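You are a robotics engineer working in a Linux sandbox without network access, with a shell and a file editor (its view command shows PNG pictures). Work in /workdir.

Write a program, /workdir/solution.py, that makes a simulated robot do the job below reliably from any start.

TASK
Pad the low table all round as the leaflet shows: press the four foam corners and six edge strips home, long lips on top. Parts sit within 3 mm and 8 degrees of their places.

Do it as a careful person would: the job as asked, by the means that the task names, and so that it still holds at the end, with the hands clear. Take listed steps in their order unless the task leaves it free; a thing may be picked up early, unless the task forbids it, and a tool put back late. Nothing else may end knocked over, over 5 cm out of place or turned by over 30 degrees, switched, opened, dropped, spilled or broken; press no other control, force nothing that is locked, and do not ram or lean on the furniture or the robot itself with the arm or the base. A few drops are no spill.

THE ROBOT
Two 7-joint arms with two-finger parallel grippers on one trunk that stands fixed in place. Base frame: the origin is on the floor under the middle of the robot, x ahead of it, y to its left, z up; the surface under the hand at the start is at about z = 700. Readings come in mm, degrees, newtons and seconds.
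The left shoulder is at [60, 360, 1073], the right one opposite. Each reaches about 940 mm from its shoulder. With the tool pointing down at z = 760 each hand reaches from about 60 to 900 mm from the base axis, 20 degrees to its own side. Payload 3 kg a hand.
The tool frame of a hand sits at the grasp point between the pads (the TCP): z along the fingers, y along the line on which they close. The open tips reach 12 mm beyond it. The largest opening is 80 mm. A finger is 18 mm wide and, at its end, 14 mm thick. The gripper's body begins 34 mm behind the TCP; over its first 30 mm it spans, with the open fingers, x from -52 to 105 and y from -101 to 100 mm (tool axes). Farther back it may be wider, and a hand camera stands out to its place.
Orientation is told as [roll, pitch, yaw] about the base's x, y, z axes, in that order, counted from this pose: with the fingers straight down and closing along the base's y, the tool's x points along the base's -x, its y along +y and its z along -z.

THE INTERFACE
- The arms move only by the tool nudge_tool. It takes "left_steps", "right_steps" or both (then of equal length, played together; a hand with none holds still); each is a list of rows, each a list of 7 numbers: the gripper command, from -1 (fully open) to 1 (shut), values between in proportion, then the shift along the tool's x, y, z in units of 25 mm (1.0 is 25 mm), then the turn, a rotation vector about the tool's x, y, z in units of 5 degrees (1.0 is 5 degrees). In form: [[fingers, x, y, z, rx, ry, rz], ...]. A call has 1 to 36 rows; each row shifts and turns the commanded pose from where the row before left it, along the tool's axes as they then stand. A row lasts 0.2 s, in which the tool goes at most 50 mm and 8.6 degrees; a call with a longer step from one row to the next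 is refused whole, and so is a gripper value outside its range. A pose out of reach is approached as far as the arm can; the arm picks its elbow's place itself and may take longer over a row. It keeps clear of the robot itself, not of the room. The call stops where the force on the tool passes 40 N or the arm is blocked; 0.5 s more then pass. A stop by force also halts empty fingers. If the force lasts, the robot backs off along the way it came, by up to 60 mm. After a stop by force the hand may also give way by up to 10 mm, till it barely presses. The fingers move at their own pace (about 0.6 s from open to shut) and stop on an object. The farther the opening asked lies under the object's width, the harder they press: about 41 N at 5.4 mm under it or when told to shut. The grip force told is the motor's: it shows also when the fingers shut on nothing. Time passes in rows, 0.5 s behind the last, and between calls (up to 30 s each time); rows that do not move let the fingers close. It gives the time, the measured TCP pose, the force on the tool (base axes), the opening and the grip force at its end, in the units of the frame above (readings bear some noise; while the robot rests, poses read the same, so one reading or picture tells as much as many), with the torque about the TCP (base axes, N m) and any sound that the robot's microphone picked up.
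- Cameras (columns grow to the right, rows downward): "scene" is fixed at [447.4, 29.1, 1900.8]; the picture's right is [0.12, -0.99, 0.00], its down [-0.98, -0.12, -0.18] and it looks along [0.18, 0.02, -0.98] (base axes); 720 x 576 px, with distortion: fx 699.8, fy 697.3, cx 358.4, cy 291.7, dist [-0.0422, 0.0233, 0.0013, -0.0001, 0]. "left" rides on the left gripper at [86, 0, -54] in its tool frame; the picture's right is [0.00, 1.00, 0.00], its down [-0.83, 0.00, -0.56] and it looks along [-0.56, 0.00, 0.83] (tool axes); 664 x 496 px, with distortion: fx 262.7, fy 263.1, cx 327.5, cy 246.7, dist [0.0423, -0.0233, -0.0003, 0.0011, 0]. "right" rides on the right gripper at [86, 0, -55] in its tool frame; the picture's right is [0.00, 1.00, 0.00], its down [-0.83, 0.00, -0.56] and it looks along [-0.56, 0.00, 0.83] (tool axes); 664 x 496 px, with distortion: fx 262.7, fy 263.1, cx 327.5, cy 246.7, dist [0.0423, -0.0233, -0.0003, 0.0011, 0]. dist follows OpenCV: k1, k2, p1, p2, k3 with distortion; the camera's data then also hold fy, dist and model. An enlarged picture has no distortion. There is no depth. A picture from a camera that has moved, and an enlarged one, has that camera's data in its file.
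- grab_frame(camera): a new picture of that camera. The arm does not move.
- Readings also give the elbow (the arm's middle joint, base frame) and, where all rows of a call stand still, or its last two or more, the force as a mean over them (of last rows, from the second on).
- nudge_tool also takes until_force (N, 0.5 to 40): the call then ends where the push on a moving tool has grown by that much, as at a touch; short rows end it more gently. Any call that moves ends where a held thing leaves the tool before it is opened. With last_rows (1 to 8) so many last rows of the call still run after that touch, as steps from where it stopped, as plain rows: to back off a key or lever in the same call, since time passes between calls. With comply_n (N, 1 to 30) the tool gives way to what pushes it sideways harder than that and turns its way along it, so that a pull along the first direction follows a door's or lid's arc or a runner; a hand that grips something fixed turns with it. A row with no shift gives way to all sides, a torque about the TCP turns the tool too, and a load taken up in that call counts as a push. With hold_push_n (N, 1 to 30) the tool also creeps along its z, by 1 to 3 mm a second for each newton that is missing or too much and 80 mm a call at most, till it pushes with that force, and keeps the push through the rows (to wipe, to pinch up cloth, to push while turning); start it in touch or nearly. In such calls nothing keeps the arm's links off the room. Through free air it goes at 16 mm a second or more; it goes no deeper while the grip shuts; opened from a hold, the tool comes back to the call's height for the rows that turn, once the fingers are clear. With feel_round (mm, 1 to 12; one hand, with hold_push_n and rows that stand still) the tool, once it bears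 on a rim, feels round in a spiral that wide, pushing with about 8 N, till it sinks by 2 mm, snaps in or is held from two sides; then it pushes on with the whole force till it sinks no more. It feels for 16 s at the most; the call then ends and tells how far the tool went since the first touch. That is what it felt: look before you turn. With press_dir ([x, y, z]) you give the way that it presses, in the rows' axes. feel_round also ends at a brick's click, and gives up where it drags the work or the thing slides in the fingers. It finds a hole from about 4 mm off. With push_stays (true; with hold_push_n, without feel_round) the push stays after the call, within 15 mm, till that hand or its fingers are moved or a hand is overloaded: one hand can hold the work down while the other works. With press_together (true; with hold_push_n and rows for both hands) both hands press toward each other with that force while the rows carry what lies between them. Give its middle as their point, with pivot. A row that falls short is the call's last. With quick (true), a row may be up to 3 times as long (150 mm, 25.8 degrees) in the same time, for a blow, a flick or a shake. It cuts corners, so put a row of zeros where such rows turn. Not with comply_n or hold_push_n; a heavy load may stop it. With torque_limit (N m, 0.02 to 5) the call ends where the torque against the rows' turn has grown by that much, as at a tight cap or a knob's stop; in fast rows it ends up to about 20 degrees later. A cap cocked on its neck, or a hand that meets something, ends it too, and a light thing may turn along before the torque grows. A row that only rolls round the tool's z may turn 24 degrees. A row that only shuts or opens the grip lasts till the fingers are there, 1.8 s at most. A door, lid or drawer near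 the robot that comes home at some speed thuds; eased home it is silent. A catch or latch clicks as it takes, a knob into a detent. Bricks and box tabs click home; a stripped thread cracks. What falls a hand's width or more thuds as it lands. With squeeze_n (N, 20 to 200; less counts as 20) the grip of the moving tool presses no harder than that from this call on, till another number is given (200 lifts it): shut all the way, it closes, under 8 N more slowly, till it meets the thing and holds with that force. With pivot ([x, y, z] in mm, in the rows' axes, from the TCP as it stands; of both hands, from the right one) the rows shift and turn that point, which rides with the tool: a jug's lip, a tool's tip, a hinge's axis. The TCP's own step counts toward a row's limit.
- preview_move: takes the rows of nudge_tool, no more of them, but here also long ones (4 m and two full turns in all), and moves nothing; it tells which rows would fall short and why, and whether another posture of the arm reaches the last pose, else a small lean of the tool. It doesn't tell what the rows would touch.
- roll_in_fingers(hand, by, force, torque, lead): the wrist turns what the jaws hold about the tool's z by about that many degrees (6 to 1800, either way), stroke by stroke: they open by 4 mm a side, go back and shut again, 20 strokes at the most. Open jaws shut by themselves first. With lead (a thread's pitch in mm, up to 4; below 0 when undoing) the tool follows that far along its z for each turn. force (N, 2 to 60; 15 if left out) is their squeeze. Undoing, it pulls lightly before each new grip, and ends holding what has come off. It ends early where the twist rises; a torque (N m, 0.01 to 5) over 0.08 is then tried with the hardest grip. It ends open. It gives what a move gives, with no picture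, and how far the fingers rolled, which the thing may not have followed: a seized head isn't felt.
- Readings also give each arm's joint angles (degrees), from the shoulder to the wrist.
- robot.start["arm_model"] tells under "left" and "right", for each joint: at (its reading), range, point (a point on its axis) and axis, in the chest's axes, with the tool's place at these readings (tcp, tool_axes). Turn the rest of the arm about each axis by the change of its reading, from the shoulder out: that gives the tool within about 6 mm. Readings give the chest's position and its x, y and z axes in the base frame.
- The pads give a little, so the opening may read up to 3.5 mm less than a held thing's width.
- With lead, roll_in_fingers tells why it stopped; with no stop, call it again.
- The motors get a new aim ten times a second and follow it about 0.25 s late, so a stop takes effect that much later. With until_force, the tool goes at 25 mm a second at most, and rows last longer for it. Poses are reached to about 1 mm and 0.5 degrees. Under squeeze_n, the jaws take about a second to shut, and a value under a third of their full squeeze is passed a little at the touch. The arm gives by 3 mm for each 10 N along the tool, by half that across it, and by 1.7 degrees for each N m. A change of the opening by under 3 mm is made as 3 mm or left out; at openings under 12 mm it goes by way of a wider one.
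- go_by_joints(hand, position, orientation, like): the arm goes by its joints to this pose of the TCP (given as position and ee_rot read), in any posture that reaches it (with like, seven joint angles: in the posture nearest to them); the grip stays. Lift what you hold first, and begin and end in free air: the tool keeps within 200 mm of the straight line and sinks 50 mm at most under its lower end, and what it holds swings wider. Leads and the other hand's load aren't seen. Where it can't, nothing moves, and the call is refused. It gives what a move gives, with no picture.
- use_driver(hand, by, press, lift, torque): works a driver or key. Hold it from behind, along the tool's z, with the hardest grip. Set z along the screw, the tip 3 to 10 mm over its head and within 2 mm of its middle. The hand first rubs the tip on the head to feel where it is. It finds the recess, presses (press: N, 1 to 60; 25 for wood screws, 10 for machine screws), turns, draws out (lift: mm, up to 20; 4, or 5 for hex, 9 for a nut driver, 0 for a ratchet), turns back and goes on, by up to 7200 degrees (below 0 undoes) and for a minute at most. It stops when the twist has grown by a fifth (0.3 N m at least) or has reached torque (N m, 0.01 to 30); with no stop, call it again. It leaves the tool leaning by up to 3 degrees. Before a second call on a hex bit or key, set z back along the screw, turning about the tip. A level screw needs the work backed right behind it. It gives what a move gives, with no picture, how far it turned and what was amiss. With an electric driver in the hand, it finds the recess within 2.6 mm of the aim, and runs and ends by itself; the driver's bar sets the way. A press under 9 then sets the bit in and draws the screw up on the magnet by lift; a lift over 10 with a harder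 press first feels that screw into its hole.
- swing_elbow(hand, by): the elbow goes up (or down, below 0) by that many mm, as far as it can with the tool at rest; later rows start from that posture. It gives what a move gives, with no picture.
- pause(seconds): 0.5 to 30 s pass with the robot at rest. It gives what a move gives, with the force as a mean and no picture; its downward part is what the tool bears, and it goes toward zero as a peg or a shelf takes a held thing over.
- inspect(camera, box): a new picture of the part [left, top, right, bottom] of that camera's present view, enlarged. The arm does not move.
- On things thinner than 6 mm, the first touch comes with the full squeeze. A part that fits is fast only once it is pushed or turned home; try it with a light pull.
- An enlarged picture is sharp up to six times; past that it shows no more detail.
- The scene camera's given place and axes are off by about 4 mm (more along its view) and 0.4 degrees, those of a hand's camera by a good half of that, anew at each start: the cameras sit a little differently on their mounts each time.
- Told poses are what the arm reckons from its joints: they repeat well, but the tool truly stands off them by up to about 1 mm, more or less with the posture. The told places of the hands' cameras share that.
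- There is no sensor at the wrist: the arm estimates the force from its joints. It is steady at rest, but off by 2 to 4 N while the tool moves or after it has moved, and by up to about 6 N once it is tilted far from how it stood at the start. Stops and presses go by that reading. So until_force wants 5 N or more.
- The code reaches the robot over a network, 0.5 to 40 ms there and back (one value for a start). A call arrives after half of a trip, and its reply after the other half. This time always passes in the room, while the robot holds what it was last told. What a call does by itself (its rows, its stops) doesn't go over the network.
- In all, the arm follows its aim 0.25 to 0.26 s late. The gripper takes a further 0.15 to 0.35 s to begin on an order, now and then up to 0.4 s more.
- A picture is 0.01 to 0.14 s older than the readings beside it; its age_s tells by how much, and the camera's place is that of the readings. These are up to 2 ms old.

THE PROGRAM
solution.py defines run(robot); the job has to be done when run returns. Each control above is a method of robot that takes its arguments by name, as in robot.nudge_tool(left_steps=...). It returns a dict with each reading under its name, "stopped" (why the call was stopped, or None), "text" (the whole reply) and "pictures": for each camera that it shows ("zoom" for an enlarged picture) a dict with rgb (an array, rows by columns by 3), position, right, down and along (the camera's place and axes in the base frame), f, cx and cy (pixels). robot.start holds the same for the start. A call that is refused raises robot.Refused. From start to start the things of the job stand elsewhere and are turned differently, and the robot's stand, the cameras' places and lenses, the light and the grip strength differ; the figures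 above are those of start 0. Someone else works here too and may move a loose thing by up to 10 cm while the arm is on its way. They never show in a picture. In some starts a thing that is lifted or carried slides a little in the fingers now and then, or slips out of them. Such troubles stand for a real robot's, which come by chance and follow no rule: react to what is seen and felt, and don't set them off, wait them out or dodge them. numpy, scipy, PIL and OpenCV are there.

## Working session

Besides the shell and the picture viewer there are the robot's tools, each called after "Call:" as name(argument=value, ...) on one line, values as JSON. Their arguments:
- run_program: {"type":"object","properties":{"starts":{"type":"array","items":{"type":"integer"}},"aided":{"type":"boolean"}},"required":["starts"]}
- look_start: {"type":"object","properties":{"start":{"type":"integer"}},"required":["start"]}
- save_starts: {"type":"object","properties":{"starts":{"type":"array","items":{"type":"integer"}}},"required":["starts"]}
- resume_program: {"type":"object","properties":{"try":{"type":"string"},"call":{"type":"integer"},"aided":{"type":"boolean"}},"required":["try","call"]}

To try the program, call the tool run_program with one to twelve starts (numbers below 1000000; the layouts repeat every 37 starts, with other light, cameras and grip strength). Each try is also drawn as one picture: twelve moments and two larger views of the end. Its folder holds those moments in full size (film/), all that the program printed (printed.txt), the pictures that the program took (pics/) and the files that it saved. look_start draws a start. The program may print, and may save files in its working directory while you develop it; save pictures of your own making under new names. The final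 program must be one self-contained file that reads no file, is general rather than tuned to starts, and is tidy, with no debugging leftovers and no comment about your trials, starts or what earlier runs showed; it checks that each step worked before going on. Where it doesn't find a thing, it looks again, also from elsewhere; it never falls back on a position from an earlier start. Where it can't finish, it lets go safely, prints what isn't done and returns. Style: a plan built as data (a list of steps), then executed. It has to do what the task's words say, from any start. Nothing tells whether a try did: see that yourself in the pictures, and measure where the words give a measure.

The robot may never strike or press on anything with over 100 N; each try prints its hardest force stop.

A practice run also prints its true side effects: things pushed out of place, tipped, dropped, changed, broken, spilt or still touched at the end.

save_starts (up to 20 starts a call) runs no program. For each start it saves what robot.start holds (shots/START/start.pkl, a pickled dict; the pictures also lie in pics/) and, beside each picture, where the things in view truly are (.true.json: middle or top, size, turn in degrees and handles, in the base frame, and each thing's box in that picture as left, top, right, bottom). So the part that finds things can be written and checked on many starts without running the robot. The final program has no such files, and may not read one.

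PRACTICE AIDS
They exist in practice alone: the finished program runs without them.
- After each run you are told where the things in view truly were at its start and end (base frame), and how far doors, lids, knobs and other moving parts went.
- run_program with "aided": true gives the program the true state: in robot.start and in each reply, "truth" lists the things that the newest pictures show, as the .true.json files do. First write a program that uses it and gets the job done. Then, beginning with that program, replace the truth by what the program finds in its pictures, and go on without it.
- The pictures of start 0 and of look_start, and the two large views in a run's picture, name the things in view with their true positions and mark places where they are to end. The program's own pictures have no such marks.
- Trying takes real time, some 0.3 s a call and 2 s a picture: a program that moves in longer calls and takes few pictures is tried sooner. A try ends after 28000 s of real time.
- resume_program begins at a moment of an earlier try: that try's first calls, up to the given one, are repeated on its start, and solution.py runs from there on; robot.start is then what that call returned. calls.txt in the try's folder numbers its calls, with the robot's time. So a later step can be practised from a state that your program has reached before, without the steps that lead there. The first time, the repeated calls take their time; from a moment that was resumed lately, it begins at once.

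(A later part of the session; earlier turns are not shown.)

```bash
cd /workdir; cat src/a_geometry.py src/b_arms.py src/c_body.py src/d_things.py
```

```text
"""Pads a low table with four foam corners and six foam edge strips.

Lengths are in mm, angles in degrees, forces in N; poses are 4 x 4 matrices.
A guard's frame has its origin in the middle of its bounding box, x towards
the mouth of its slot and z towards its long lip.  The table's frame lies in
the middle of its top, x along the long sides and z up.
"""
import itertools
from dataclasses import dataclass, field

import cv2
import numpy as np
from scipy.optimize import least_squares, linear_sum_assignment
from scipy.spatial import ConvexHull
from scipy.spatial.distance import cdist
from scipy.spatial.transform import Rotation

UP = np.array([0.0, 0.0, 1.0])


# ---------------------------------------------------------------- poses

def shift(x=0.0, y=0.0, z=0.0):
    pose = np.eye(4)
    pose[:3, 3] = x, y, z
    return pose


def turn(axis, degrees):
    if isinstance(axis, str):
        axis = np.eye(3)["xyz".index(axis)]
    pose = np.eye(4)
    pose[:3, :3] = Rotation.from_rotvec(np.radians(degrees) * unit(axis)).as_matrix()
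    return pose


def twist(step):
    """The pose of a shift (mm) followed by a rotation vector (radians)."""
    pose = shift(*step[:3])
    pose[:3, :3] = Rotation.from_rotvec(step[3:6]).as_matrix()
    return pose


def untwist(pose):
    return np.r_[pose[:3, 3], Rotation.from_matrix(pose[:3, :3]).as_rotvec()]


def inverse(pose):
    back = np.eye(4)
    back[:3, :3] = pose[:3, :3].T
    back[:3, 3] = -pose[:3, :3].T @ pose[:3, 3]
    return back


def apply(pose, points):
    return np.asarray(points, float) @ pose[:3, :3].T + pose[:3, 3]


def unit(vector):
    vector = np.asarray(vector, float)
    return vector / np.maximum(np.linalg.norm(vector, axis=-1, keepdims=True), 1e-9)


def gap(a, b):
    """How far two poses lie apart, in mm and in degrees."""
    step = untwist(inverse(a) @ b)
    return np.linalg.norm(step[:3]), np.degrees(np.linalg.norm(step[3:]))


def heading(vector):
    return np.degrees(np.arctan2(vector[1], vector[0]))


def wrap(degrees):
    return (degrees + 180.0) % 360.0 - 180.0


FINGERS_DOWN = turn("y", 180)


# ---------------------------------------------------------------- the arms and what they may hit

FINGERTIP = 12.0


def box_points(low, high, spacing):
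    """Points spread over the faces of a box."""
    axes = [np.linspace(a, b, int(np.ceil((b - a) / spacing)) + 1) for a, b in zip(low, high)]
    grid = np.array(list(itertools.product(*axes)))
    return grid[(np.isclose(grid, low) | np.isclose(grid, high)).any(axis=1)]


def beads(start, end, radius):
    """Spheres (x, y, z, radius) along a line."""
    count = int(np.ceil(np.linalg.norm(np.subtract(end, start)) / (0.7 * radius))) + 1
    return np.c_[np.linspace(start, end, count), np.full(count, radius)]


def hand_shell():
    """Points on the gripper's body and on its camera, in the tool frame."""
    return np.vstack([box_points((-14, -102, -60), (14, 102, -34), 15),
                      box_points((-31, -102, -100), (31, 102, -60), 21),
                      box_points((-52, -16, -100), (-31, 16, -50), 17),
                      box_points((68, -16, -76), (105, 16, -34), 15),
                      box_points((31, -10, -115), (70, 10, -65), 20)])


def finger_shell(opening):
    """Points on both fingers, in the tool frame."""
    half = opening / 2
    finger = np.vstack([box_points((-9, half, -6), (9, half + 14, FINGERTIP), 9),
                        box_points((-10, half + 8, -34), (10, half + 26, -20), 10)])
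    return np.vstack([finger, finger * (1, -1, 1)])


HAND_SHELL = hand_shell()
HAND_BEADS = np.vstack([beads((0, -76, -67), (0, 76, -67), 40), beads((-30, 0, -75), (-30, 0, -76), 30),
                        beads((86, 0, -54), (45, 0, -100), 27), beads((0, -18, -12), (0, 18, -12), 28),
                        beads((0, 0, -125), (0, 0, -255), 52)])


class Arm:
    """Kinematics and a bead model of one arm; the methods take many postures at once."""

    def __init__(self, start, name):
        model = start["arm_model"][name]
        chest = shift(*start["chest position"])
        chest[:3, :3] = np.array(start["chest axes"]).T
        self.side = 1 if name == "left" else -1
        self.zero = np.radians(model["at"])
        self.low, self.high = np.radians(model["range"]).T
        self.points = apply(chest, model["point"])
        self.axes = unit(np.array(model["axis"]) @ chest[:3, :3].T)
        self.tool = shift(*model["tcp"])
        self.tool[:3, :3] = Rotation.from_matrix(np.array(model["tool_axes"]).T).as_matrix()
        self.tool = chest @ self.tool
        self.links, self.beads = self.make_beads()

    def make_beads(self):
        shoulder, _, upper, elbow, wrist, _, _ = self.points
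        forearm = unit(self.axes[4] * np.sign(self.axes[4] @ (wrist - elbow)))
        inward = -self.side * self.axes[5]
        flange = apply(self.tool, (0, 0, -207))
        grip = turn("z", 45 * self.side)
        handle = beads(apply(grip, (40, 0, -125)), apply(grip, (75, 0, -125)), 30)
        hand = np.vstack([HAND_BEADS, handle])
        groups = [(2, beads(shoulder, upper, 68)),
                  (3, beads(elbow - 50 * self.axes[3], elbow + 50 * self.axes[3], 66)),
                  (4, beads(wrist - 340 * forearm, wrist - 210 * forearm, 62)),
                  (4, beads(wrist - 190 * forearm + 45 * inward, wrist - 60 * forearm + 88 * inward, 40)),
                  (4, beads(wrist + 75 * inward, wrist + 10 * inward, 56)),
                  (5, beads(wrist, flange, 56)),
                  (6, np.c_[apply(self.tool, hand[:, :3]), hand[:, 3]])]
        return np.concatenate([[link] * len(group) for link, group in groups]), np.vstack([g for _, g in groups])

    def frames(self, joints):
        """How each link has moved from the model's posture."""
        turned = np.atleast_2d(joints) - self.zero
        steps = np.zeros(turned.shape + (4, 4))
        rotations = Rotation.from_rotvec((turned[..., None] * self.axes).reshape(-1, 3)).as_matrix()
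        steps[..., :3, :3] = rotations.reshape(turned.shape + (3, 3))
        steps[..., :3, 3] = self.points - np.einsum("njab,jb->nja", steps[..., :3, :3], self.points)
        steps[..., 3, 3] = 1
        for joint in range(1, 7):
            steps[:, joint] = steps[:, joint - 1] @ steps[:, joint]
        return steps

    def spheres(self, joints):
        frames = self.frames(joints)[:, self.links]
        return np.einsum("nbij,bj->nbi", frames[..., :3, :3], self.beads[:, :3]) + frames[..., :3, 3]

    def solve(self, poses, joints, rounds=25):
        """Postures near the given ones for these tool poses, and whether they get there."""
        poses = np.asarray(poses).reshape(-1, 4, 4)
        joints = np.array(np.broadcast_to(joints, (len(poses), 7)))
        for _ in range(rounds):
            frames = self.frames(joints)
            tools = frames[:, 6] @ self.tool
            spin = Rotation.from_matrix(poses[:, :3, :3] @ tools[:, :3, :3].transpose(0, 2, 1)).as_rotvec()
            error = np.c_[(poses[:, :3, 3] - tools[:, :3, 3]) / 300, spin]
            axes = np.einsum("njab,jb->nja", frames[..., :3, :3], self.axes)
            points = np.einsum("njab,jb->nja", frames[..., :3, :3], self.points) + frames[..., :3, 3]
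            columns = np.concatenate([np.cross(axes, tools[:, None, :3, 3] - points) / 300, axes], axis=2)
            jacobian = columns.transpose(0, 2, 1)
            back = columns @ np.linalg.inv(jacobian @ columns + 1e-3 * np.eye(6))
            pull = 0.2 * self.comfort(joints)
            step = pull + np.einsum("nij,nj->ni", back, error - np.einsum("nij,nj->ni", jacobian, pull))
            step /= np.maximum(1, np.abs(step).max(axis=1, keepdims=True) / 0.4)
            joints = np.clip(joints + step, self.low, self.high)
        return joints, np.linalg.norm(error, axis=1) < 0.008

    def reach(self, poses):
        """Postures for these tool poses, and how awkward each is: 0 at ease, 1 at a limit, inf out of reach."""
        poses = np.asarray(poses).reshape(-1, 4, 4)
        joints = np.tile(np.radians([0, 30, 0, 105, 0, 45, -45.0]), (len(poses), 1))
        way = poses[:, :3, 3] - self.points[0]
        joints[:, 0] = np.arctan2(way[:, 1], way[:, 0]) * self.axes[0, 2]
        frames = self.frames(joints)[:, 6]
        spin = poses[:, :3, :3] @ (frames @ self.tool)[:, :3, :3].transpose(0, 2, 1)
        joints[:, 6] += np.einsum("ni,ni->n", Rotation.from_matrix(spin).as_rotvec(), frames[:, :3, :3] @ self.axes[6])
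        joints, there = self.solve(poses, np.clip(joints, self.low, self.high))
        stretch = (80 - np.degrees(joints[:, 3])) / 42
        strain = np.maximum.reduce([stretch, (35 - self.slack(joints)) / 27, np.zeros(len(poses))]) ** 2
        return joints, np.where(there & (strain <= 1), strain, np.inf)

    def comfort(self, joints):
        """The way in which the arm would like its joints to go: elbow up, away from the stops."""
        margin = np.radians(15)
        pull = np.maximum(self.low + margin - joints, 0) - np.maximum(joints - self.high + margin, 0)
        pull[:, 2] -= joints[:, 2]
        return 2 * pull

    def slack(self, joints):
        """The least room that any joint has left, in degrees."""
        return np.degrees(np.minimum(joints - self.low, self.high - joints).min(axis=-1))


# ---------------------------------------------------------------- moving

class Trouble(Exception):
    """A step has not gone as planned."""


def between(a, b, share):
    """The pose that lies this share of the straight way from a to b."""
    return a @ twist(share * untwist(inverse(a) @ b))


def divide(poses, step, degrees):
    """The way through the poses, after the first one, cut into short pieces."""
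    way = []
    for a, b in zip(poses, poses[1:]):
        length, angle = gap(a, b)
        count = int(max(1, np.ceil(length / step), np.ceil(angle / degrees)))
        way += [between(a, b, (k + 1) / count) for k in range(count)]
    return way


def raised(pose, by):
    return shift(z=by) @ pose


class Body:
    """The robot's controls and its newest readings."""

    def __init__(self, robot):
        self.robot = robot
        self.reading = robot.start
        self.sounds = []
        self.hands = [Hand(self, "left"), Hand(self, "right")]

    def call(self, control, **arguments):
        try:
            self.reading = {**self.reading, **getattr(self.robot, control)(**arguments)}
        except self.robot.Refused as refusal:
            raise Trouble(f"{control} was refused: {refusal}") from refusal
        self.sounds += [line for line in self.reading["text"].splitlines() if line.startswith("heard")]
        return self.reading

    def play(self, ways, **options):
        """Takes the hands along equally long ways; tells whether they got to the end."""
        rows = {f"{hand.name}_steps": hand.rows(way) for hand, way in ways.items()}
        for first in range(0, max(map(len, rows.values())), 36):
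            piece = {name: steps[first:first + 36] for name, steps in rows.items()}
            if self.call("nudge_tool", **piece, **options)["stopped"]:
                return False
        return True

    def wait(self, seconds):
        self.call("pause", seconds=seconds)

    def other(self, hand):
        return self.hands[hand is self.hands[0]]


class Hand:
    def __init__(self, body, name):
        self.body, self.name = body, name
        self.arm = Arm(body.reading, name)
        self.asked = float(np.clip(self.opening, 0, 80))

    def read(self, what):
        return np.array(self.body.reading[f"{self.name}_{what}"], float)

    @property
    def pose(self):
        pose = shift(*self.read("position"))
        pose[:3, :3] = Rotation.from_euler("xyz", self.read("ee_rot"), degrees=True).as_matrix()
        return pose @ FINGERS_DOWN

    @property
    def joints(self):
        return np.radians(self.read("joint angles"))

    @property
    def force(self):
        return self.read("ft_force")

    @property
    def opening(self):
        return float(self.read("opening"))

    def rows(self, way):
        steps = [untwist(inverse(a) @ b) for a, b in zip([self.pose] + way, way)]
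        return [[1 - self.asked / 40, *map(float, s[:3] / 25), *map(float, np.degrees(s[3:]) / 5)] for s in steps]

    def go(self, *poses, step=30, degrees=8, **options):
        return self.body.play({self: divide([self.pose, *poses], step, degrees)}, **options)

    def settle(self, pose, within=0.4, **options):
        """Takes out the last millimetre that the arm's joints leave."""
        for _ in range(4):
            length, angle = gap(self.pose, pose)
            if length < within and angle < 0.4:
                break
            self.go(between(self.pose, pose, 0.8), **options)

    def stay(self, rows=1, **options):
        return self.body.play({self: [self.pose] * rows}, **options)

    def open_to(self, width, **options):
        self.asked = float(np.clip(width, 0, 80))
        self.stay(**options)


# ---------------------------------------------------------------- the things of the job

class Solid:
    """A union of convex pieces, each given by its corners."""

    def __init__(self, *pieces):
        hulls = [ConvexHull(piece) for piece in pieces]
        planes = [np.unique(hull.equations.round(4), axis=0) for hull in hulls]
        self.planes = np.array([np.resize(each, (max(map(len, planes)), 4)) for each in planes], np.float32)
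        self.points = np.vstack([hull.points[hull.vertices] for hull in hulls])
        self.low, self.high = self.points.min(axis=0), self.points.max(axis=0)
        edges = [(hull.points[np.delete(hull.simplices[a], k)], hull.equations[[a, b]])
                 for hull in hulls for (a, k), b in np.ndenumerate(hull.neighbors)
                 if a < b and hull.equations[a, :3] @ hull.equations[b, :3] < 0.99999]
        self.edges, self.sides = map(np.array, zip(*edges))

    def hit(self, eye, rays):
        """How far along each ray the solid begins, and its normal there."""
        depth, normals = np.full(len(rays), np.inf), np.zeros((len(rays), 3))
        with np.errstate(divide="ignore", invalid="ignore"):
            ends = np.stack([(self.low - eye) / rays, (self.high - eye) / rays])
            near = np.flatnonzero(np.maximum(ends.min(axis=0).max(axis=1), 0) < ends.max(axis=0).min(axis=1))
            slopes = np.tensordot(rays[near].astype(np.float32), self.planes[..., :3], (1, 2))
            crossings = -(self.planes @ np.append(eye, 1).astype(np.float32)) / slopes
        entries = np.where(slopes < 0, crossings, -np.inf)
        inside = entries.max(axis=2)
        inside[(inside > np.where(slopes > 0, crossings, np.inf).min(axis=2)) | (inside < 0)] = np.inf
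        piece, each = inside.argmin(axis=1), np.arange(len(near))
        depth[near] = inside[each, piece]
        normals[near] = self.planes[piece, entries[each, piece].argmax(axis=1), :3]
        return depth, normals

    def distance(self, points):
        """About how far each point lies outside."""
        far = np.linalg.norm(np.maximum(np.maximum(self.low - points, points - self.high), 0), axis=-1)
        near = far < 15
        inside = np.tensordot(points[near], self.planes[..., :3], (1, 2)) + self.planes[..., 3]
        far[near] = np.maximum(inside.max(axis=2).min(axis=1), np.where(far[near] > 0, far[near], -np.inf))
        return far

    def outline(self, eye):
        """The edges on the pieces' outlines as seen from the eye, and the way out of the piece at each."""
        facing = self.sides @ np.append(eye, 1) > 0
        chosen = facing[:, 0] != facing[:, 1]
        return self.edges[chosen], self.sides[chosen, :, :3].sum(axis=1)


# The section of the foam as three convex pieces; the first number grows towards the mouth.
SECTION = [[(-16.5, 5.9), (-14.3, 9.9), (-12.0, 12.8), (-9.8, 14.5), (-7.0, 15.9), (-3.7, 16.8), (0.3, 17.2),
            (4.2, 17.0), (8.5, 16.4), (12.4, 15.1), (16.5, 12.3), (17.2, 10.2), (15.9, 8.1), (13.8, 6.5), (8.6, 5.9)],
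           [(-16.5, 5.9), (-17.2, 0.0), (-16.7, -5.9), (-6.5, -5.9), (-6.5, 5.9)],
           [(-16.7, -5.9), (-16.0, -9.6), (-14.2, -13.5), (-12.5, -16.1), (-10.4, -17.2), (2.1, -17.2), (3.6, -16.1),
            (5.0, -14.1), (5.7, -11.1), (5.0, -8.8), (3.3, -7.0), (1.0, -5.9)]]
FOAM = 34.4
STRIP_LENGTH, LEG_LENGTH = 139.0, 66.0
CORNER_TIP = -37.7
TOP_SIZE, TOP_ROUNDING = np.array([391.0, 250.5, 11.6]), 13.0
TABLE_HEIGHT = 146.0


def corner_piece(section, leg):
    """One convex piece of one leg, from its end face round to the mitre."""
    bend, points = 10.9, []
    for u, z in section:
        inset = u + FOAM / 2
        points.append((LEG_LENGTH, inset, z))
        if inset >= bend:
            points.append((inset, inset, z))
        else:
            points += [(bend - (bend - inset) * np.sin(a), bend - (bend - inset) * np.cos(a), z)
                       for a in np.radians([0, 22.5, 45])]
    return apply(shift(CORNER_TIP) @ turn("z", 45), np.array(points) * (1, -1, 1)) * (1, leg, 1)


def table_top():
    arc = np.radians(np.linspace(0, 90, 5))
    quarter = TOP_SIZE[:2] / 2 - TOP_ROUNDING + TOP_ROUNDING * np.c_[np.cos(arc), np.sin(arc)]
    quarter = np.c_[quarter, np.full(5, TOP_SIZE[2] / 2)]
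    return Solid(np.vstack([quarter * signs for signs in itertools.product((1, -1), repeat=3)]))


SOLIDS = {"strip": Solid(*[[(u, y * STRIP_LENGTH / 2, z) for u, z in piece for y in (1, -1)] for piece in SECTION]),
          "corner": Solid(*[corner_piece(piece, leg) for piece in SECTION for leg in (1, -1)]),
          "table": table_top(),
          "legs": Solid(box_points((-150, -85, TOP_SIZE[2] / 2 - TABLE_HEIGHT), (150, 85, 0), 300)),
          "floor": Solid(box_points((300, -2000, -100), (2000, 2000, 0), 4000))}


@dataclass(eq=False)
class Thing:
    """Something with a pose, which counts from what carries it: a hand, the table or the room."""
    kind: str
    pose: np.ndarray
    carrier: object = None
    width: float = 1.0  # between the fingers, before they squash it

    @property
    def colour(self):
        return {"table": "yellow", "strip": "pink", "corner": "pink"}.get(self.kind)

    @property
    def solid(self):
        return SOLIDS[self.kind]

    @property
    def place(self):
        return self.pose if self.carrier is None else self.carrier.pose @ self.pose
```

```bash
cd /workdir; cat src/e_sight.py src/ee_search.py src/f_routes.py src/g_grips.py
```

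```text
# ---------------------------------------------------------------- seeing

PINK = np.array([0.29, 0.03])  # the foam's log red/green and log green/blue
FINGER = Solid(box_points((-9.5, -0.5, -8), (9.5, 15, 10), 99),
               np.vstack([box_points((-10, 4, -8), (10, 16, -5), 99), box_points((-11, 8, -36), (11, 28, -22), 99)]))
PALM = Solid(box_points((-14, -104, -70), (14, 104, -34), 999))


@dataclass(eq=False)
class Camera:
    """What has been learned about a camera: how its mount is off, and its colour cast."""
    pose: np.ndarray = field(default_factory=shift)
    cast: np.ndarray = field(default_factory=lambda: np.zeros(2))


class View:
    """A picture without distortion, and where the robot was when it was taken."""

    def __init__(self, picture, camera, hands, owner):
        self.camera, self.owner = camera, owner
        self.focal = np.array([picture["f"], picture.get("fy", picture["f"])])
        self.centre = np.array([picture["cx"], picture["cy"]])
        matrix = np.r_[np.c_[np.diag(self.focal), self.centre], [[0, 0, 1]]]
        self.size = np.array(picture["rgb"].shape[1::-1])
        maps = cv2.initUndistortRectifyMap(matrix, np.array(picture["dist"]), None, matrix, self.size, cv2.CV_32FC1)
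        self.rgb = cv2.remap(np.float32(picture["rgb"]), *maps, cv2.INTER_LINEAR, borderMode=cv2.BORDER_REPLICATE)
        self.told = shift(*picture["position"])
        self.told[:3, :3] = Rotation.from_matrix(np.c_[picture["right"], picture["down"], picture["along"]]).as_matrix()
        self.tools = {hand: hand.pose for hand in hands}
        self.openings = {hand: hand.opening for hand in hands}
        self.beads = np.vstack([np.c_[hand.arm.spheres(hand.joints)[0], hand.arm.beads[:, 3]]
                                for hand in hands if hand is not owner])
        self.classify()

    def chroma(self):
        logs = np.log(cv2.GaussianBlur(self.rgb, (0, 0), 0.7) + 4)
        return logs[..., :2] - logs[..., 1:]

    def learn_cast(self):
        """Takes the camera's colour cast from the bright foam in this picture."""
        chroma, bright = self.chroma(), self.rgb[..., 0]
        foam = (chroma[..., 0] - chroma[..., 1] > 0.13) & (chroma[..., 0] > 0.16) & (bright > 70)
        foam = cv2.erode(np.uint8(foam), np.ones((5, 5))) > 0
        if foam.sum() > 400:
            self.camera.cast = np.median(chroma[foam & (bright > np.median(bright[foam]))], axis=0) - PINK
            self.classify()

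    def classify(self):
        """How much each pixel, from 0 to 1, has the foam's and the table's colour."""
        gains = np.float32(np.exp([-self.camera.cast[0], 0, self.camera.cast[1]]))
        red, green, blue = np.moveaxis(cv2.GaussianBlur(self.rgb, (0, 0), 0.8) * gains, 2, 0)
        pink = red - green - 0.8 * np.maximum(green - blue, 0)
        foam = pink[pink > 0.12 * green + 5]
        pink /= 0.8 * np.median(foam) if len(foam) > 200 else 0.2 * green.mean() + 4
        overexposed = self.rgb[..., 0] > 243
        for _ in range(12):
            pink = np.where(overexposed, cv2.dilate(pink, np.ones((5, 5))), pink)
        yellow = np.minimum(green - blue - 0.8 * np.maximum(red - green, 0), 4 * (red - green) + 0.2 * green) / (0.2 * green + 6)
        shaded_yellow = np.minimum(np.log((green + 4) / (blue + 4)) - 0.36, np.log((red + 4) / (green + 4))) / 0.16
        self.colours = {"pink": np.clip(pink, 0, 1), "yellow": np.clip(np.maximum(yellow, shaded_yellow), 0, 1)}

    @property
    def pose(self):
        return self.told @ self.camera.pose

    def frame_of(self, thing):
        """Where the thing was, in the camera's frame."""
        if thing.carrier in self.tools:
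            squash = np.diag([1, min(1, (self.openings[thing.carrier] + 2) / thing.width), 1, 1])
            return inverse(self.pose) @ self.tools[thing.carrier] @ squash @ thing.pose
        return inverse(self.pose) @ thing.place

    def pixels(self, points):
        """Where points of the camera's frame show."""
        return self.centre + self.focal * points[..., :2] / np.maximum(points[..., 2:], 1)

    def rays(self, pixels):
        return np.c_[(pixels - self.centre) / self.focal, np.ones(len(pixels))]

    def inside(self, pixels, margin=10):
        return ((pixels > margin) & (pixels < self.size - 1 - margin)).all(axis=-1)

    def read(self, image, pixels):
        grid = np.float32(pixels).reshape(len(pixels), -1, 2)
        values = [cv2.remap(image, grid[k:k + 30000], None, cv2.INTER_LINEAR) for k in range(0, len(grid), 30000)]
        return np.concatenate(values).reshape(pixels.shape[:-1] + image.shape[2:])

    def robot_depth(self, rays):
        """How far along each ray the robot itself gets in the way."""
        centres = apply(inverse(self.pose), self.beads[:, :3])
        along = unit(rays) @ centres.T
        covered = ((centres ** 2).sum(axis=1) - along ** 2 < (self.beads[:, 3] + 8) ** 2) & (along > 0)
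        depth = np.where(covered, along - self.beads[:, 3], np.inf).min(axis=1) / np.linalg.norm(rays, axis=1)
        if self.owner:
            tool, half = inverse(self.pose) @ self.tools[self.owner], self.openings[self.owner] / 2
            for solid, frame in ((PALM, tool), (FINGER, tool @ shift(y=half)),
                                 (FINGER, tool @ turn("z", 180) @ shift(y=half))):
                depth = np.minimum(depth, cast(solid, frame, rays)[0])
        return depth

    def render(self, pixels, things):
        """For each pixel: the depth, the number of the thing that shows (-1 for none) and its normal."""
        rays = self.rays(pixels)
        hits = [cast(thing.solid, self.frame_of(thing), rays) for thing in things]
        depths, normals = map(np.array, zip(*hits))
        first, each = depths.argmin(axis=0), np.arange(len(rays))
        return depths[first, each], np.where(np.isfinite(depths[first, each]), first, -1), normals[first, each]

    def outline(self, thing, things):
        """Points of the thing where its colour should end in this picture, and the way across that edge."""
        frame = self.frame_of(thing)
        edges, outward = thing.solid.outline(np.linalg.inv(frame)[:3, 3])
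        marks = np.cumsum(np.linalg.norm(edges[:, 1] - edges[:, 0], axis=1))
        along = np.arange(0.5, marks[-1], 3.0 if thing.kind == "table" else 2.0)
        edge = np.searchsorted(marks, along)
        way = unit(edges[edge, 1] - edges[edge, 0])
        points = edges[edge, 1] - way * (marks[edge] - along)[:, None]
        seen = apply(frame, points)
        pixels = self.pixels(seen)
        across = unit(self.pixels(apply(frame, points + 0.1 * way)) - pixels) @ [[0, 1], [-1, 0]]
        across *= np.sign(((self.pixels(apply(frame, points + 0.1 * outward[edge])) - pixels) * across).sum(axis=1))[:, None]
        keep = np.flatnonzero((seen[:, 2] > 15) & self.inside(pixels, 12))
        keep = keep[np.unique((pixels[keep] // 4) @ (1, 999), return_index=True)[1]]
        if len(keep):
            probes = np.vstack([pixels[keep] + offset * across[keep] for offset in (-3, -0.7, 1, 3.5)])
            depth, shown, _ = self.render(probes, things)
            shown = shown.reshape(4, -1)
            alike = np.array([other.colour == thing.colour for other in things] + [False])
            front = depth.reshape(4, -1)[2:] > seen[keep, 2] - 15
            free = self.robot_depth(self.rays(probes)).reshape(4, -1) > seen[keep, 2] + 25
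            keep = keep[(shown[:2] == things.index(thing)).all(axis=0) & ~alike[shown[2:]].any(axis=0)
                        & front.all(axis=0) & free.all(axis=0)]
        return points[keep], across[keep]

    def find_edges(self, pixels, across, colour, reach):
        """How far across each pixel the colour really ends, and whether it was found to end."""
        steps = np.arange(-reach - 3, reach + 4)
        line = self.read(self.colours[colour], pixels[:, None] + steps[:, None] * across[:, None])
        sums = line[:, :-2] + line[:, 1:-1] + line[:, 2:]
        fall = (sums[:, :-4] - sums[:, 4:]) / 3
        best = (fall * np.exp(-0.5 * (steps[3:-3] / (1.5 * reach)) ** 2)).argmax(axis=1)
        offset = steps[3:-3][best].astype(float)
        fall, before = fall[np.arange(len(best)), best], sums[np.arange(len(best)), best] / 3
        found = (fall > np.maximum(0.5 * before, 0.25)) & self.inside(pixels + offset[:, None] * across)
        for span in (3.0, 2.0):
            fine = offset[:, None] + np.linspace(-span, span, 13)
            line = self.read(self.rgb, pixels[:, None] + fine[..., None] * across[:, None]) ** 1.6
            change = (np.diff(line, axis=1) ** 2).sum(axis=2) + 1e-6
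            offset = (change * (fine[:, 1:] + fine[:, :-1]) / 2).sum(axis=1) / change.sum(axis=1)
        return offset, found


def cast(solid, frame, rays):
    back = np.linalg.inv(frame)
    depth, normals = solid.hit(back[:3, 3], rays @ back[:3, :3].T)
    return depth, normals @ frame[:3, :3].T


def pixel_slope(view, seen, across):
    """How many pixels each point goes across its edge for a millimetre along each of the camera's axes."""
    slope = across * view.focal / seen[:, 2:]
    return np.c_[slope, -(slope * seen[:, :2]).sum(axis=1) / seen[:, 2]]


def match_edges(view, thing, things, reach):
    """Points of the thing's outline, and for each the line in the picture on which it should lie."""
    points, across = view.outline(thing, things)
    if not len(points):
        return points, across, np.zeros(0), 0
    pixels = view.pixels(apply(view.frame_of(thing), points))
    offset, found = view.find_edges(pixels, across, thing.colour, reach)
    return points[found], across[found], ((pixels * across).sum(axis=1) + offset)[found], len(points)


def fit(doubts, views, things, reaches=(12, 6, 3, 2)):
    """Moves things and camera mounts until the outlines lie on the pictures' edges.

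    doubts gives, for each that may move, how far it may be off along and about its own axes.
    Returns the share of the outlines that then fit, and how many points that are.
    """
    free = list(doubts)
    first = [item.pose for item in free]
    weights = np.concatenate([1 / np.r_[doubt[:3], np.radians(doubt[3:])] for doubt in doubts.values()])
    moving = [thing for thing in things if thing.colour and (thing in doubts or thing.carrier in doubts)]
    for reach in reaches:
        matches = [(view, thing, *match_edges(view, thing, things, reach)) for view in views for thing in moving]
        for _ in range(3):
            rows = [np.diag(weights)]
            errors = [weights * np.concatenate([untwist(inverse(a) @ item.pose) for a, item in zip(first, free)])]
            good = 0
            for view, thing, points, across, lines, _ in matches:
                seen = apply(view.frame_of(thing), points)
                error = (view.pixels(seen) * across).sum(axis=1) - lines
                slope = pixel_slope(view, seen, across)
                row = np.zeros((len(points), len(weights)))
                for k, item in enumerate(free):
                    if item in (thing, thing.carrier, view.camera):
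                        frame, sign = (shift(), -1) if item is view.camera else (view.frame_of(item), 1)
                        local = sign * slope @ frame[:3, :3]
                        row[:, 6 * k:6 * k + 6] = np.c_[local, np.cross(apply(inverse(frame), seen), local)]
                trust = 0.5 / np.sqrt(1 + (3 * error / reach) ** 2)
                rows.append(row * trust[:, None])
                errors.append(error * trust)
                good += int((np.abs(error) < 1.2).sum())
            step = np.linalg.lstsq(np.vstack(rows), -np.concatenate(errors), rcond=None)[0]
            for k, item in enumerate(free):
                item.pose = item.pose @ twist(step[6 * k:6 * k + 6])
    return good / max(sum(match[-1] for match in matches), 1), good


# Straight pieces of the outline of a wide open finger, on the face that the camera sees (tool y, z).
FINGER_OUTLINE = [((44.0, 9.2), (52.5, 9.2)), ((54.5, 7.0), (54.5, -4.5)), ((56.8, -8.4), (66.0, -21.4))]


def align_camera(view):
    """Finds where a hand's camera sits from the open fingers against the table's top; tells whether they fit."""
    ends = np.array([[(9.0, side * y, z) for y, z in line] for line in FINGER_OUTLINE for side in (1, -1)])
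    points = np.linspace(ends[:, 0], ends[:, 1], 10).reshape(-1, 3)
    inward = np.cross(np.tile(unit(ends[:, 1] - ends[:, 0]), (10, 1)), (1, 0, 0)) * np.sign(points[:, 1:2])
    for reach in (18, 18, 8, 3, 2):
        tool = inverse(view.pose) @ view.tools[view.owner]
        seen = apply(tool, points)
        pixels = view.pixels(seen)
        along = unit(view.pixels(apply(tool, points + 0.1 * np.cross(inward, (1, 0, 0)))) - pixels)
        across = along @ [[0, 1], [-1, 0]]
        across *= np.sign(((view.pixels(apply(tool, points + 0.1 * inward)) - pixels) * across).sum(axis=1))[:, None]
        offset, found = view.find_edges(pixels, across, "yellow", reach)
        slope = pixel_slope(view, seen, across)
        step = least_squares(lambda x: np.r_[(slope @ x + offset)[found], x / 20], np.zeros(3), loss="soft_l1").x
        view.camera.pose = view.camera.pose @ shift(*step)
    return (found & (np.abs(offset) < 1)).mean() > 0.7


# ---------------------------------------------------------------- searching

CELL = 4.0
CELLS = np.stack(np.meshgrid(np.arange(220, 1040, CELL), np.arange(-680, 760, CELL), indexing="ij"), axis=-1)


def from_above(views, colour, level, things):
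    """A map of a level plane: 1 where the pictures show the colour, -1 where they do not, 0 where it is hidden."""
    cells = np.c_[CELLS.reshape(-1, 2), np.full(CELLS[..., 0].size, level)]
    votes, voters = np.zeros(len(cells)), np.zeros(len(cells))
    for view in views:
        seen = apply(inverse(view.pose), cells)
        pixels = view.pixels(seen)
        shown = np.flatnonzero(view.inside(pixels) & (seen[:, 2] > 50))
        shown = shown[view.robot_depth(view.rays(pixels[shown])) > seen[shown, 2]]
        if things:
            shown = shown[view.render(pixels[shown], things)[0] > seen[shown, 2] + 20]
        weight = 1 / seen[shown, 2] ** 2
        votes[shown] += weight * (2 * view.read(view.colours[colour], pixels[shown]) - 1)
        voters[shown] += weight
    return np.float32(votes / np.maximum(voters, 1e-12)).reshape(CELLS.shape[:2])


def matches(chart, solid, level):
    """The places on the map where the solid's outline from above fits, the best first."""
    size = int(np.linalg.norm(solid.high) / CELL) + 7
    cells = CELL * np.mgrid[-size:size + 1, -size:size + 1].reshape(2, -1).T
    yaws = np.arange(0, 360, 240 / size)
    scores = []
    for yaw in yaws:
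        depth = cast(solid, shift(z=1e4) @ turn("z", yaw), np.c_[cells / 1e4, np.ones(len(cells))])[0]
        inside = np.float32(np.isfinite(depth)).reshape(2 * size + 1, -1)
        around = cv2.dilate(inside, np.ones((11, 11))) - cv2.dilate(inside, np.ones((5, 5)))
        scores.append(cv2.filter2D(chart, -1, 0.6 * inside / inside.sum() - 0.4 * around / around.sum()))
    yaws, scores = yaws[np.argmax(scores, axis=0)], np.max(scores, axis=0)
    while scores.max() > 0.4:
        spot = np.unravel_index(scores.argmax(), scores.shape)
        yield shift(*CELLS[spot], level) @ turn("z", yaws[spot])
        scores[np.linalg.norm(CELLS - CELLS[spot], axis=2) < 32] = 0


# ---------------------------------------------------------------- keeping clear

def spread_over(poses, points):
    """The points of a frame at each of its poses."""
    poses = np.asarray(poses).reshape(-1, 4, 4)
    return np.einsum("nij,pj->npi", poses[:, :3, :3], points) + poses[:, None, :3, 3]


def apply_each(poses, point):
    return spread_over(poses, [point])[:, 0]


def room_for(points, things, radii=0.0):
    """For each row of points, the least distance to any of the things."""
    room = np.full(len(points), 1e3)
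    for thing in things:
        room = np.minimum(room, (thing.solid.distance(apply(inverse(thing.place), points)) - radii).min(axis=1))
    return room


def room_for_arm(arm, poses, joints, things):
    """The least distance of the gripper's body and of the arm's links from the things."""
    links = arm.beads[:, 3] > 45
    return np.minimum(room_for(spread_over(poses, HAND_SHELL), things),
                      room_for(arm.spheres(joints)[:, links], things, arm.beads[links, 3]))


def room_between(arm, joints, other, other_joints):
    """The least distance between two arms, for each pair of their postures."""
    theirs = other.spheres(other_joints)
    radii = arm.beads[:, 3, None] + np.tile(other.beads[:, 3], len(theirs))
    return np.array([(cdist(mine, theirs.reshape(-1, 3)) - radii).min(axis=0).reshape(len(theirs), -1).min(axis=1)
                     for mine in arm.spheres(joints)])


def swing(start, goal, long_way):
    """Poses from start to goal, turning about the upright either way round."""
    first, last = heading(start[:3, 1]), heading(goal[:3, 1])
    yaw = wrap(last - first)
    yaw -= 360 * np.sign(yaw) * long_way
    unturned = shift(*goal[:3, 3]) @ turn("z", -yaw) @ shift(*-goal[:3, 3]) @ goal
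    length, angle = gap(start, unturned)
    count = int(np.ceil(max(length / 40, (abs(yaw) + angle) / 8, 1)))
    way = [between(start, unturned, (k + 1) / count) for k in range(count)]
    for k, pose in enumerate(way):
        pose[:3, :3] = turn("z", yaw * (k + 1) / count)[:3, :3] @ pose[:3, :3]
    return way


def follow(arm, way, joints):
    """The postures along a way, or None where the arm cannot follow it."""
    postures = []
    for pose in way:
        joints, there = arm.solve(pose, joints, rounds=6)
        if not there[0] or arm.slack(joints)[0] < 3:
            return None
        postures.append(joints[0])
    return np.array(postures)


def routes(arm, start, goal, cruise):
    """Ways up from the start, across and down to the goal, the plainest first."""
    side = arm.points[0] * (1, 0.9, 1) + (430, 0, 0)
    for extra, detour in ((0, False), (-40, False), (90, False), (0, True), (200, False), (120, True)):
        up, over = (raised(pose, max(cruise + extra - pose[2, 3], 0)) for pose in (start, goal))
        for long_way in (False, True):
            across = swing(up, over, long_way)
            if detour:
                middle = across[len(across) // 2]
                middle = shift(*(side - middle[:3, 3]) * (1, 1, 0)) @ middle
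                across = swing(up, middle, False) + swing(middle, over, False)
            yield divide([start, up], 35, 8) + across + divide([over, goal], 35, 8)


def plan_route(hand, goal, cruise, things):
    """A way to the goal that keeps the arm and its load off the things and the other arm, or None."""
    other = hand.body.other(hand)
    held = [thing for thing in things if thing.carrier is hand]
    others = [thing for thing in things if thing.carrier is not hand]
    load = np.vstack([finger_shell(hand.asked)] + [apply(thing.pose, thing.solid.points) for thing in held])
    for way in routes(hand.arm, hand.pose, goal, cruise):
        poses = [hand.pose] + way
        joints = follow(hand.arm, poses, hand.joints)
        if joints is not None:
            rooms = (room_between(hand.arm, joints, other.arm, other.joints)[:, 0],
                     room_for_arm(hand.arm, poses, joints, others), room_for(spread_over(poses, load), others))
            if all(room.min() > min(20, room[0] - 4, room[-1] - 4) for room in rooms) and rooms[0][-1] > 8:
                return way
    return None


# ---------------------------------------------------------------- grips and seats

BEST_LEAN = {"strip": 20, "corner": 9}


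@dataclass(eq=False)
class Grip:
    pose: np.ndarray  # of the tool, in the guard's frame
    width: float
    cost: float


def grip_on(kind, lean, rake, flip, leg=1, tip=7.0):
    """A grip from above whose finger on the open side stays over the table's top.

    A strip is taken across, a corner between the end of one leg and the back of the other.  The hand
    leans outwards, so that the pads face each other through the foam, and may be raked sideways.
    """
    frame = shift() if kind == "strip" else shift(CORNER_TIP) @ turn("z", 45 * leg) @ shift(y=-20 * leg)
    tool = turn("y", -lean) @ turn("x", -rake * flip) @ turn("z", 90 * flip) @ FINGERS_DOWN
    across = turn("y", -lean)[:3, 0]
    points = apply(inverse(frame), SOLIDS[kind].points)
    back, front = (points @ across).min(), (points @ across).max()
    width = front - back
    tool = shift(*across * (back + front) / 2) @ tool
    fingers = apply(tool, finger_shell(width - 6.5))
    lowest = fingers[fingers @ across > (back + front) / 2, 2].min()
    tool = shift(*turn("y", -lean)[:3, 2] * (tip - lowest) / np.cos(np.radians(lean))) @ tool
    return Grip(frame @ tool, width, (rake / 30) ** 2 + ((lean - BEST_LEAN[kind]) / 15) ** 2)


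GRIPS = {"strip": [grip_on("strip", lean, rake, flip)
                   for lean in (13, 20, 28) for rake in (-15, 0, 15, 30) for flip in (1, -1)],
         "corner": [grip_on("corner", 9, rake, flip, leg)
                    for rake in (-10, 0, 15, 30) for flip in (1, -1) for leg in (1, -1)]}


@dataclass(eq=False)
class Seat:
    name: str
    kind: str
    pose: np.ndarray  # of the guard, in the table's frame

    def at(self, table, out=0.0, up=0.0):
        return table.pose @ self.pose @ shift(-out, 0, up)


def leaflet():
    """The seats in the leaflet's order."""
    x, y = TOP_SIZE[:2] / 2 - 6.0
    inset = -CORNER_TIP / np.sqrt(2) - FOAM / 2
    ends = (("one", 1), ("the other", -1))

    def corners(title, side):
        return [Seat(f"{name} corner of the {title} long side", "corner",
                     shift(end * (x - inset), side * (y - inset)) @ turn("z", heading((-end, -side))))
                for name, end in ends]

    def long_strips(title, side):
        return [Seat(f"{name} strip of the {title} long side", "strip",
                     shift(end * (STRIP_LENGTH / 2 + 0.4), side * y) @ turn("z", -90 * side)) for name, end in ends]

    short_strips = [Seat(f"the strip of {name} short side", "strip", shift(end * x) @ turn("z", 90 + 90 * end))
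                    for name, end in ends]
    return (corners("first", -1) + long_strips("first", -1) + corners("second", 1) + short_strips
            + long_strips("second", 1))
```

```bash
cd /workdir; cat src/h_choices.py src/i_room.py
```

```text
# ---------------------------------------------------------------- choosing

OUTSIDE = {"strip": 40.0, "corner": 34.0}  # how far from its seat a guard comes down to the table's height
OUT_OF_QUESTION = 1e3
NEAREST_FOOT = 365.0  # no foot of the table is set down nearer to the robot, where the bench ends


def ease(hand, poses, things, opening=None):
    """Postures for these tool poses, and how awkward or tight each is."""
    poses = np.asarray(poses).reshape(-1, 4, 4)
    joints, cost = np.zeros((len(poses), 7)), np.full(len(poses), np.inf)
    near = np.linalg.norm(apply_each(poses, (0, 0, -207)) - hand.arm.points[0], axis=1) < 830
    if near.any():
        joints[near], cost[near] = hand.arm.reach(poses[near])
    near = np.isfinite(cost)
    if near.any():
        room = room_for_arm(hand.arm, poses[near], joints[near], things)
        if opening is not None:
            room = np.minimum(room, 10 + room_for(spread_over(poses[near], finger_shell(opening)), things))
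        cost[near] += np.where(room < 5, np.inf, (np.maximum(16 - room, 0) / 10) ** 2)
    return joints, cost


def backdrop_poses(hand, table):
    """Tool poses in which the hand's camera sees the open fingers against the table's top, the easiest first."""
    options = list(itertools.product((-60, 0, 60), (-30, 0, 30), range(-90, 91, 15), (28, 12)))
    poses = np.array([shift(*apply(table.pose, (x, y, 0))) @ turn("z", yaw) @ turn("y", pitch) @ FINGERS_DOWN
                      @ shift(68, 0, -43) for x, y, yaw, pitch in options])
    rims = [(0, y, z) for y in (-70, 70) for z in (-22, 14)]
    eyes, rims = np.split(spread_over(inverse(table.pose) @ poses, [(86, 0, -54), *rims]), [1], axis=1)
    behind = eyes + (rims - eyes) * eyes[..., 2:] / (eyes - rims)[..., 2:]
    beyond = np.maximum(np.abs(behind[..., :2]) - TOP_SIZE[:2] / 2, 0).sum(axis=(1, 2))
    cost = ease(hand, poses, [table], 80)[1] + (beyond / 40) ** 2
    cost += [(np.hypot(x, y) / 300) ** 2 + (yaw / 300) ** 2 for x, y, yaw, _ in options]
    return [poses[k] for k in np.argsort(cost) if np.isfinite(cost[k])]


class Holds:
    """The ways in which a hand can press the table down, with its shut fingers well inside the table's feet."""

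    def __init__(self, hand, table, things=()):
        spots = [(x, y, 0) for x in (-120, -45, 45, 120) for y in (-65, 65)] + [(-120, 0, 0), (120, 0, 0)]
        options = list(itertools.product(spots, range(0, 360, 30), (-14, 4, 22)))
        tools = [turn("z", yaw) @ turn("y", lean) @ FINGERS_DOWN for _, yaw, lean in options]
        heights = TOP_SIZE[2] / 2 - spread_over(tools, finger_shell(0))[..., 2].min(axis=1)
        poses = np.array([table.pose @ shift(x, y, z) @ tool for ((x, y, _), *_), z, tool in zip(options, heights, tools)])
        joints, cost = ease(hand, poses, things, 0)
        cost += [(lean / 35) ** 2 + (spot[0] / 220) ** 2 + (spot[1] / 130) ** 2 for spot, _, lean in options]
        usable = cost < 1.8
        self.hand, self.poses, self.joints, self.cost = hand, poses[usable], joints[usable], cost[usable]
        self.spots = np.array([spot for spot, *_ in options])[usable]

    def rate(self, seat, worker, postures):
        """For each posture of the working arm, how bad each hold is."""
        aside = apply(inverse(seat.pose), self.spots)[:, 1]
        room = room_between(worker.arm, postures, self.hand.arm, self.joints)
        return self.cost + (aside / 80) ** 2 + np.where(room < 14, np.inf, (np.maximum(65 - room, 0) / 28) ** 2)


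def rate_seat(hand, seat, table, holds=None):
    """For each grip, how hard it is to bring a guard to this seat while the other hand holds the table."""
    stops = [seat.at(table), seat.at(table, OUTSIDE[seat.kind]), seat.at(table, OUTSIDE[seat.kind], 80)]
    joints, cost = ease(hand, [stop @ grip.pose for stop in stops for grip in GRIPS[seat.kind]], [table])
    cost = cost.reshape(len(stops), -1).max(axis=0)
    usable = np.flatnonzero(np.isfinite(cost))
    if holds and len(usable):
        low, _, high = joints.reshape(len(stops), -1, 7)[:, usable]
        worst = np.maximum(holds.rate(seat, hand, low), holds.rate(seat, hand, high))
        cost[usable] += worst.min(axis=1, initial=np.inf) / 3
    return cost


def rate_pick(hand, guard, things):
    """For each grip, how hard it is to take this guard from where it lies."""
    grips = GRIPS[guard.kind]
    things = [thing for thing in things if thing is not guard] + [floor_under(guard)]
    poses = [raised(guard.pose @ grip.pose, height) for grip in grips for height in (0, 45, 90, 135)]
    cost = ease(hand, poses, things, min(80, grips[0].width + 14))[1].reshape(len(grips), -1).max(axis=1)
    return cost + [grip.cost for grip in grips]


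def floor_under(guard):
    return Thing("floor", shift(z=apply(guard.pose, guard.solid.points)[:, 2].min()))


def share_out(hands, seats, guards, table, picks):
    """Gives each seat a guard, a hand and a grip so that all of them go as easily as may be.

    picks(seat, hand, guard) rates the grips on a guard.  Returns (cost, hand, guard, grip) for each seat.
    """
    options = {}
    holds = {hand: Holds(hand.body.other(hand), table) for hand in hands}
    for seat, hand in itertools.product(seats, hands):
        at_seat = rate_seat(hand, seat, table, holds[hand])
        for guard in guards:
            if guard.kind == seat.kind:
                cost = np.minimum(at_seat + picks(seat, hand, guard), OUT_OF_QUESTION)
                option = cost.min(), hand, guard, GRIPS[guard.kind][cost.argmin()]
                options[seat, guard] = min(option, options.get((seat, guard), option), key=lambda each: each[0])
    nothing = (OUT_OF_QUESTION, None, None, None)
    costs = [[options.get((seat, guard), nothing)[0] for guard in guards] for seat in seats]
    given = dict(zip(*linear_sum_assignment(np.reshape(costs, (len(seats), len(guards))))))
    return [options.get((seat, guards[given[k]]), nothing) if k in given else nothing for k, seat in enumerate(seats)]


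def bearing_poses(table, padded):
    """Poses of the left and the right hand in which the table's top rests between their slanted fingers."""
    quarter = max(range(4), key=lambda k: (table @ turn("z", 90 * k))[1, 0])
    rim = shift(8.5, 0, -9.6) if padded else shift(-3.5, 0, -TOP_SIZE[2] / 2)
    hand = shift(TOP_SIZE[quarter % 2] / 2) @ rim @ turn("y", 25) @ turn("z", 180) @ FINGERS_DOWN @ shift(9, 0, 2)
    return [table @ turn("z", 90 * quarter + half_turn) @ hand for half_turn in (0, 180)]


def moved(pose, by, yaw):
    return shift(*(pose[:3, 3] + by)) @ turn("z", yaw) @ shift(*-pose[:3, 3]) @ pose


def out_of_place(pose, home):
    return np.linalg.norm((pose - home)[:2, 3]) > 45 or abs(wrap(heading(pose[:, 0]) - heading(home[:, 0]))) > 27


def best_work_place(hands, seats, guards, table):
    """The pose nearest to the table's own in which all its seats are within easy reach."""
    def bother(move):
        nearer, yaw = move
        return 0.3 * any(move) + 0.4 * (nearer > 45) + (nearer / 250) ** 2 + (yaw / 70) ** 2

    best = np.inf, table.pose
    for move in sorted(itertools.product((0, 20, 40, 65, 90, 120, 150), (0, 12, -12, 23, -23)), key=bother):
        if bother(move) >= best[0]:
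            break
        there = Thing("table", moved(table.pose, (-move[0], 0, 0), move[1]))
        far = max((seat for seat in seats if seat.kind == "strip"), key=lambda seat: seat.at(there)[0, 3])
        if bother(move) + min(rate_seat(hand, far, there).min() for hand in hands) - 0.9 >= best[0]:
            continue
        things = [there, Thing("legs", shift(), there)]
        if any(move) and apply(there.pose, SOLIDS["legs"].points)[:, 0].min() < NEAREST_FOOT:
            continue
        picks = {(hand, guard): rate_pick(hand, guard, things) for hand in hands for guard in guards}
        costs = [cost for cost, *_ in share_out(hands, seats, guards, there, lambda _, *pair: picks[pair])]
        total = bother(move) + np.linalg.norm(np.maximum(np.subtract(costs, 1.0), 0))
        if any(move):
            total += sum(ease(hand, pose, [])[1][0] / 4 for hand, pose in zip(hands, bearing_poses(there.pose, False)))
            total += OUT_OF_QUESTION * any(room_for(spread_over(g.pose, g.solid.points), things)[0] < 25 for g in guards)
        best = min(best, (total, there.pose), key=lambda each: each[0])
    return best[1]


# ---------------------------------------------------------------- what the robot knows of the room

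BENCH = 700.0
WANTED = {"strip": 6, "corner": 4}
# The ways in which a guard can lie, the upright one first.
RESTS = {"strip": [turn("z", yaw) @ turn("y", roll) for roll in (0, 62, -90) for yaw in (0, 180)],
         "corner": [shift(), turn("x", 180)]}


class Room:
    def __init__(self, body):
        self.body = body
        self.cameras = {hand: Camera() for hand in body.hands}
        self.table = None
        self.guards = []

    @property
    def things(self):
        return [self.table, Thing("legs", shift(), self.table), *self.guards] if self.table else []

    def carried_by(self, carrier):
        return [guard for guard in self.guards if guard.carrier is carrier]

    def missing(self, kind):
        return WANTED[kind] - sum(guard.kind == kind for guard in self.guards)

    def look(self, hand):
        picture = self.body.call("grab_frame", camera=hand.name)["pictures"][hand.name]
        return View(picture, self.cameras[hand], self.body.hands, hand)

    def refit(self, thing, views, doubt, reaches=(12, 6, 3, 2)):
        """Corrects the thing's pose by the pictures; leaves it and tells so if they do not show it there."""
        before = thing.pose
        share, count = fit({thing: doubt}, views, self.things, reaches)
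        if share < 0.5 or count < 20:
            thing.pose = before
            return False
        return True

    def find_table(self, views):
        known = self.table is not None
        self.table = self.table or Thing("table", shift(z=BENCH + TABLE_HEIGHT))
        if known and self.refit(self.table, views, (10, 10, 5, 3, 3, 5), (20, 10, 5, 3, 2)):
            return True
        before = self.table.pose
        chart = from_above(views, "yellow", before[2, 3], [])
        for pose in itertools.islice(matches(chart, self.table.solid, before[2, 3]), 3):
            self.table.pose = pose @ turn("z", 180 * (pose[:3, 0] @ before[:3, 0] < 0))
            if self.refit(self.table, views, (30, 30, 20, 8, 8, 8), (25, 12, 6, 3, 2)):
                return True
        self.table.pose = before
        self.table = self.table if known else None
        return False

    def find_guards(self, views):
        """Looks for the missing guards round the table's feet and on its top."""
        top = self.table.pose[2, 3] + TOP_SIZE[2] / 2
        for ground, kind in itertools.product((top - TABLE_HEIGHT + 4, top), WANTED):
            if self.missing(kind):
                chart = from_above(views, "pink", ground + FOAM / 2, self.things)
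                for pose in matches(chart, SOLIDS[kind], ground + FOAM / 2):
                    if self.missing(kind):
                        self.identify(kind, pose, views)

    def identify(self, kind, pose, views):
        """Tries each way of lying at this place, and takes the guard on if one of them fits."""
        best, found = 0.62, None
        for rest in RESTS[kind]:
            guard = Thing(kind, pose @ rest)
            share, count = fit({guard: (12, 12, 12, 4, 4, 12)}, views, self.things + [guard], (8, 4, 2))
            share -= 0.25 * (rest[2, 2] < 1)
            alone = room_for(spread_over(guard.pose, 0.7 * guard.solid.points), self.guards)[0] > 0
            if share > best and count >= 25 and alone:
                best, found = share, guard
        if found:
            self.guards.append(found)
        return found
```

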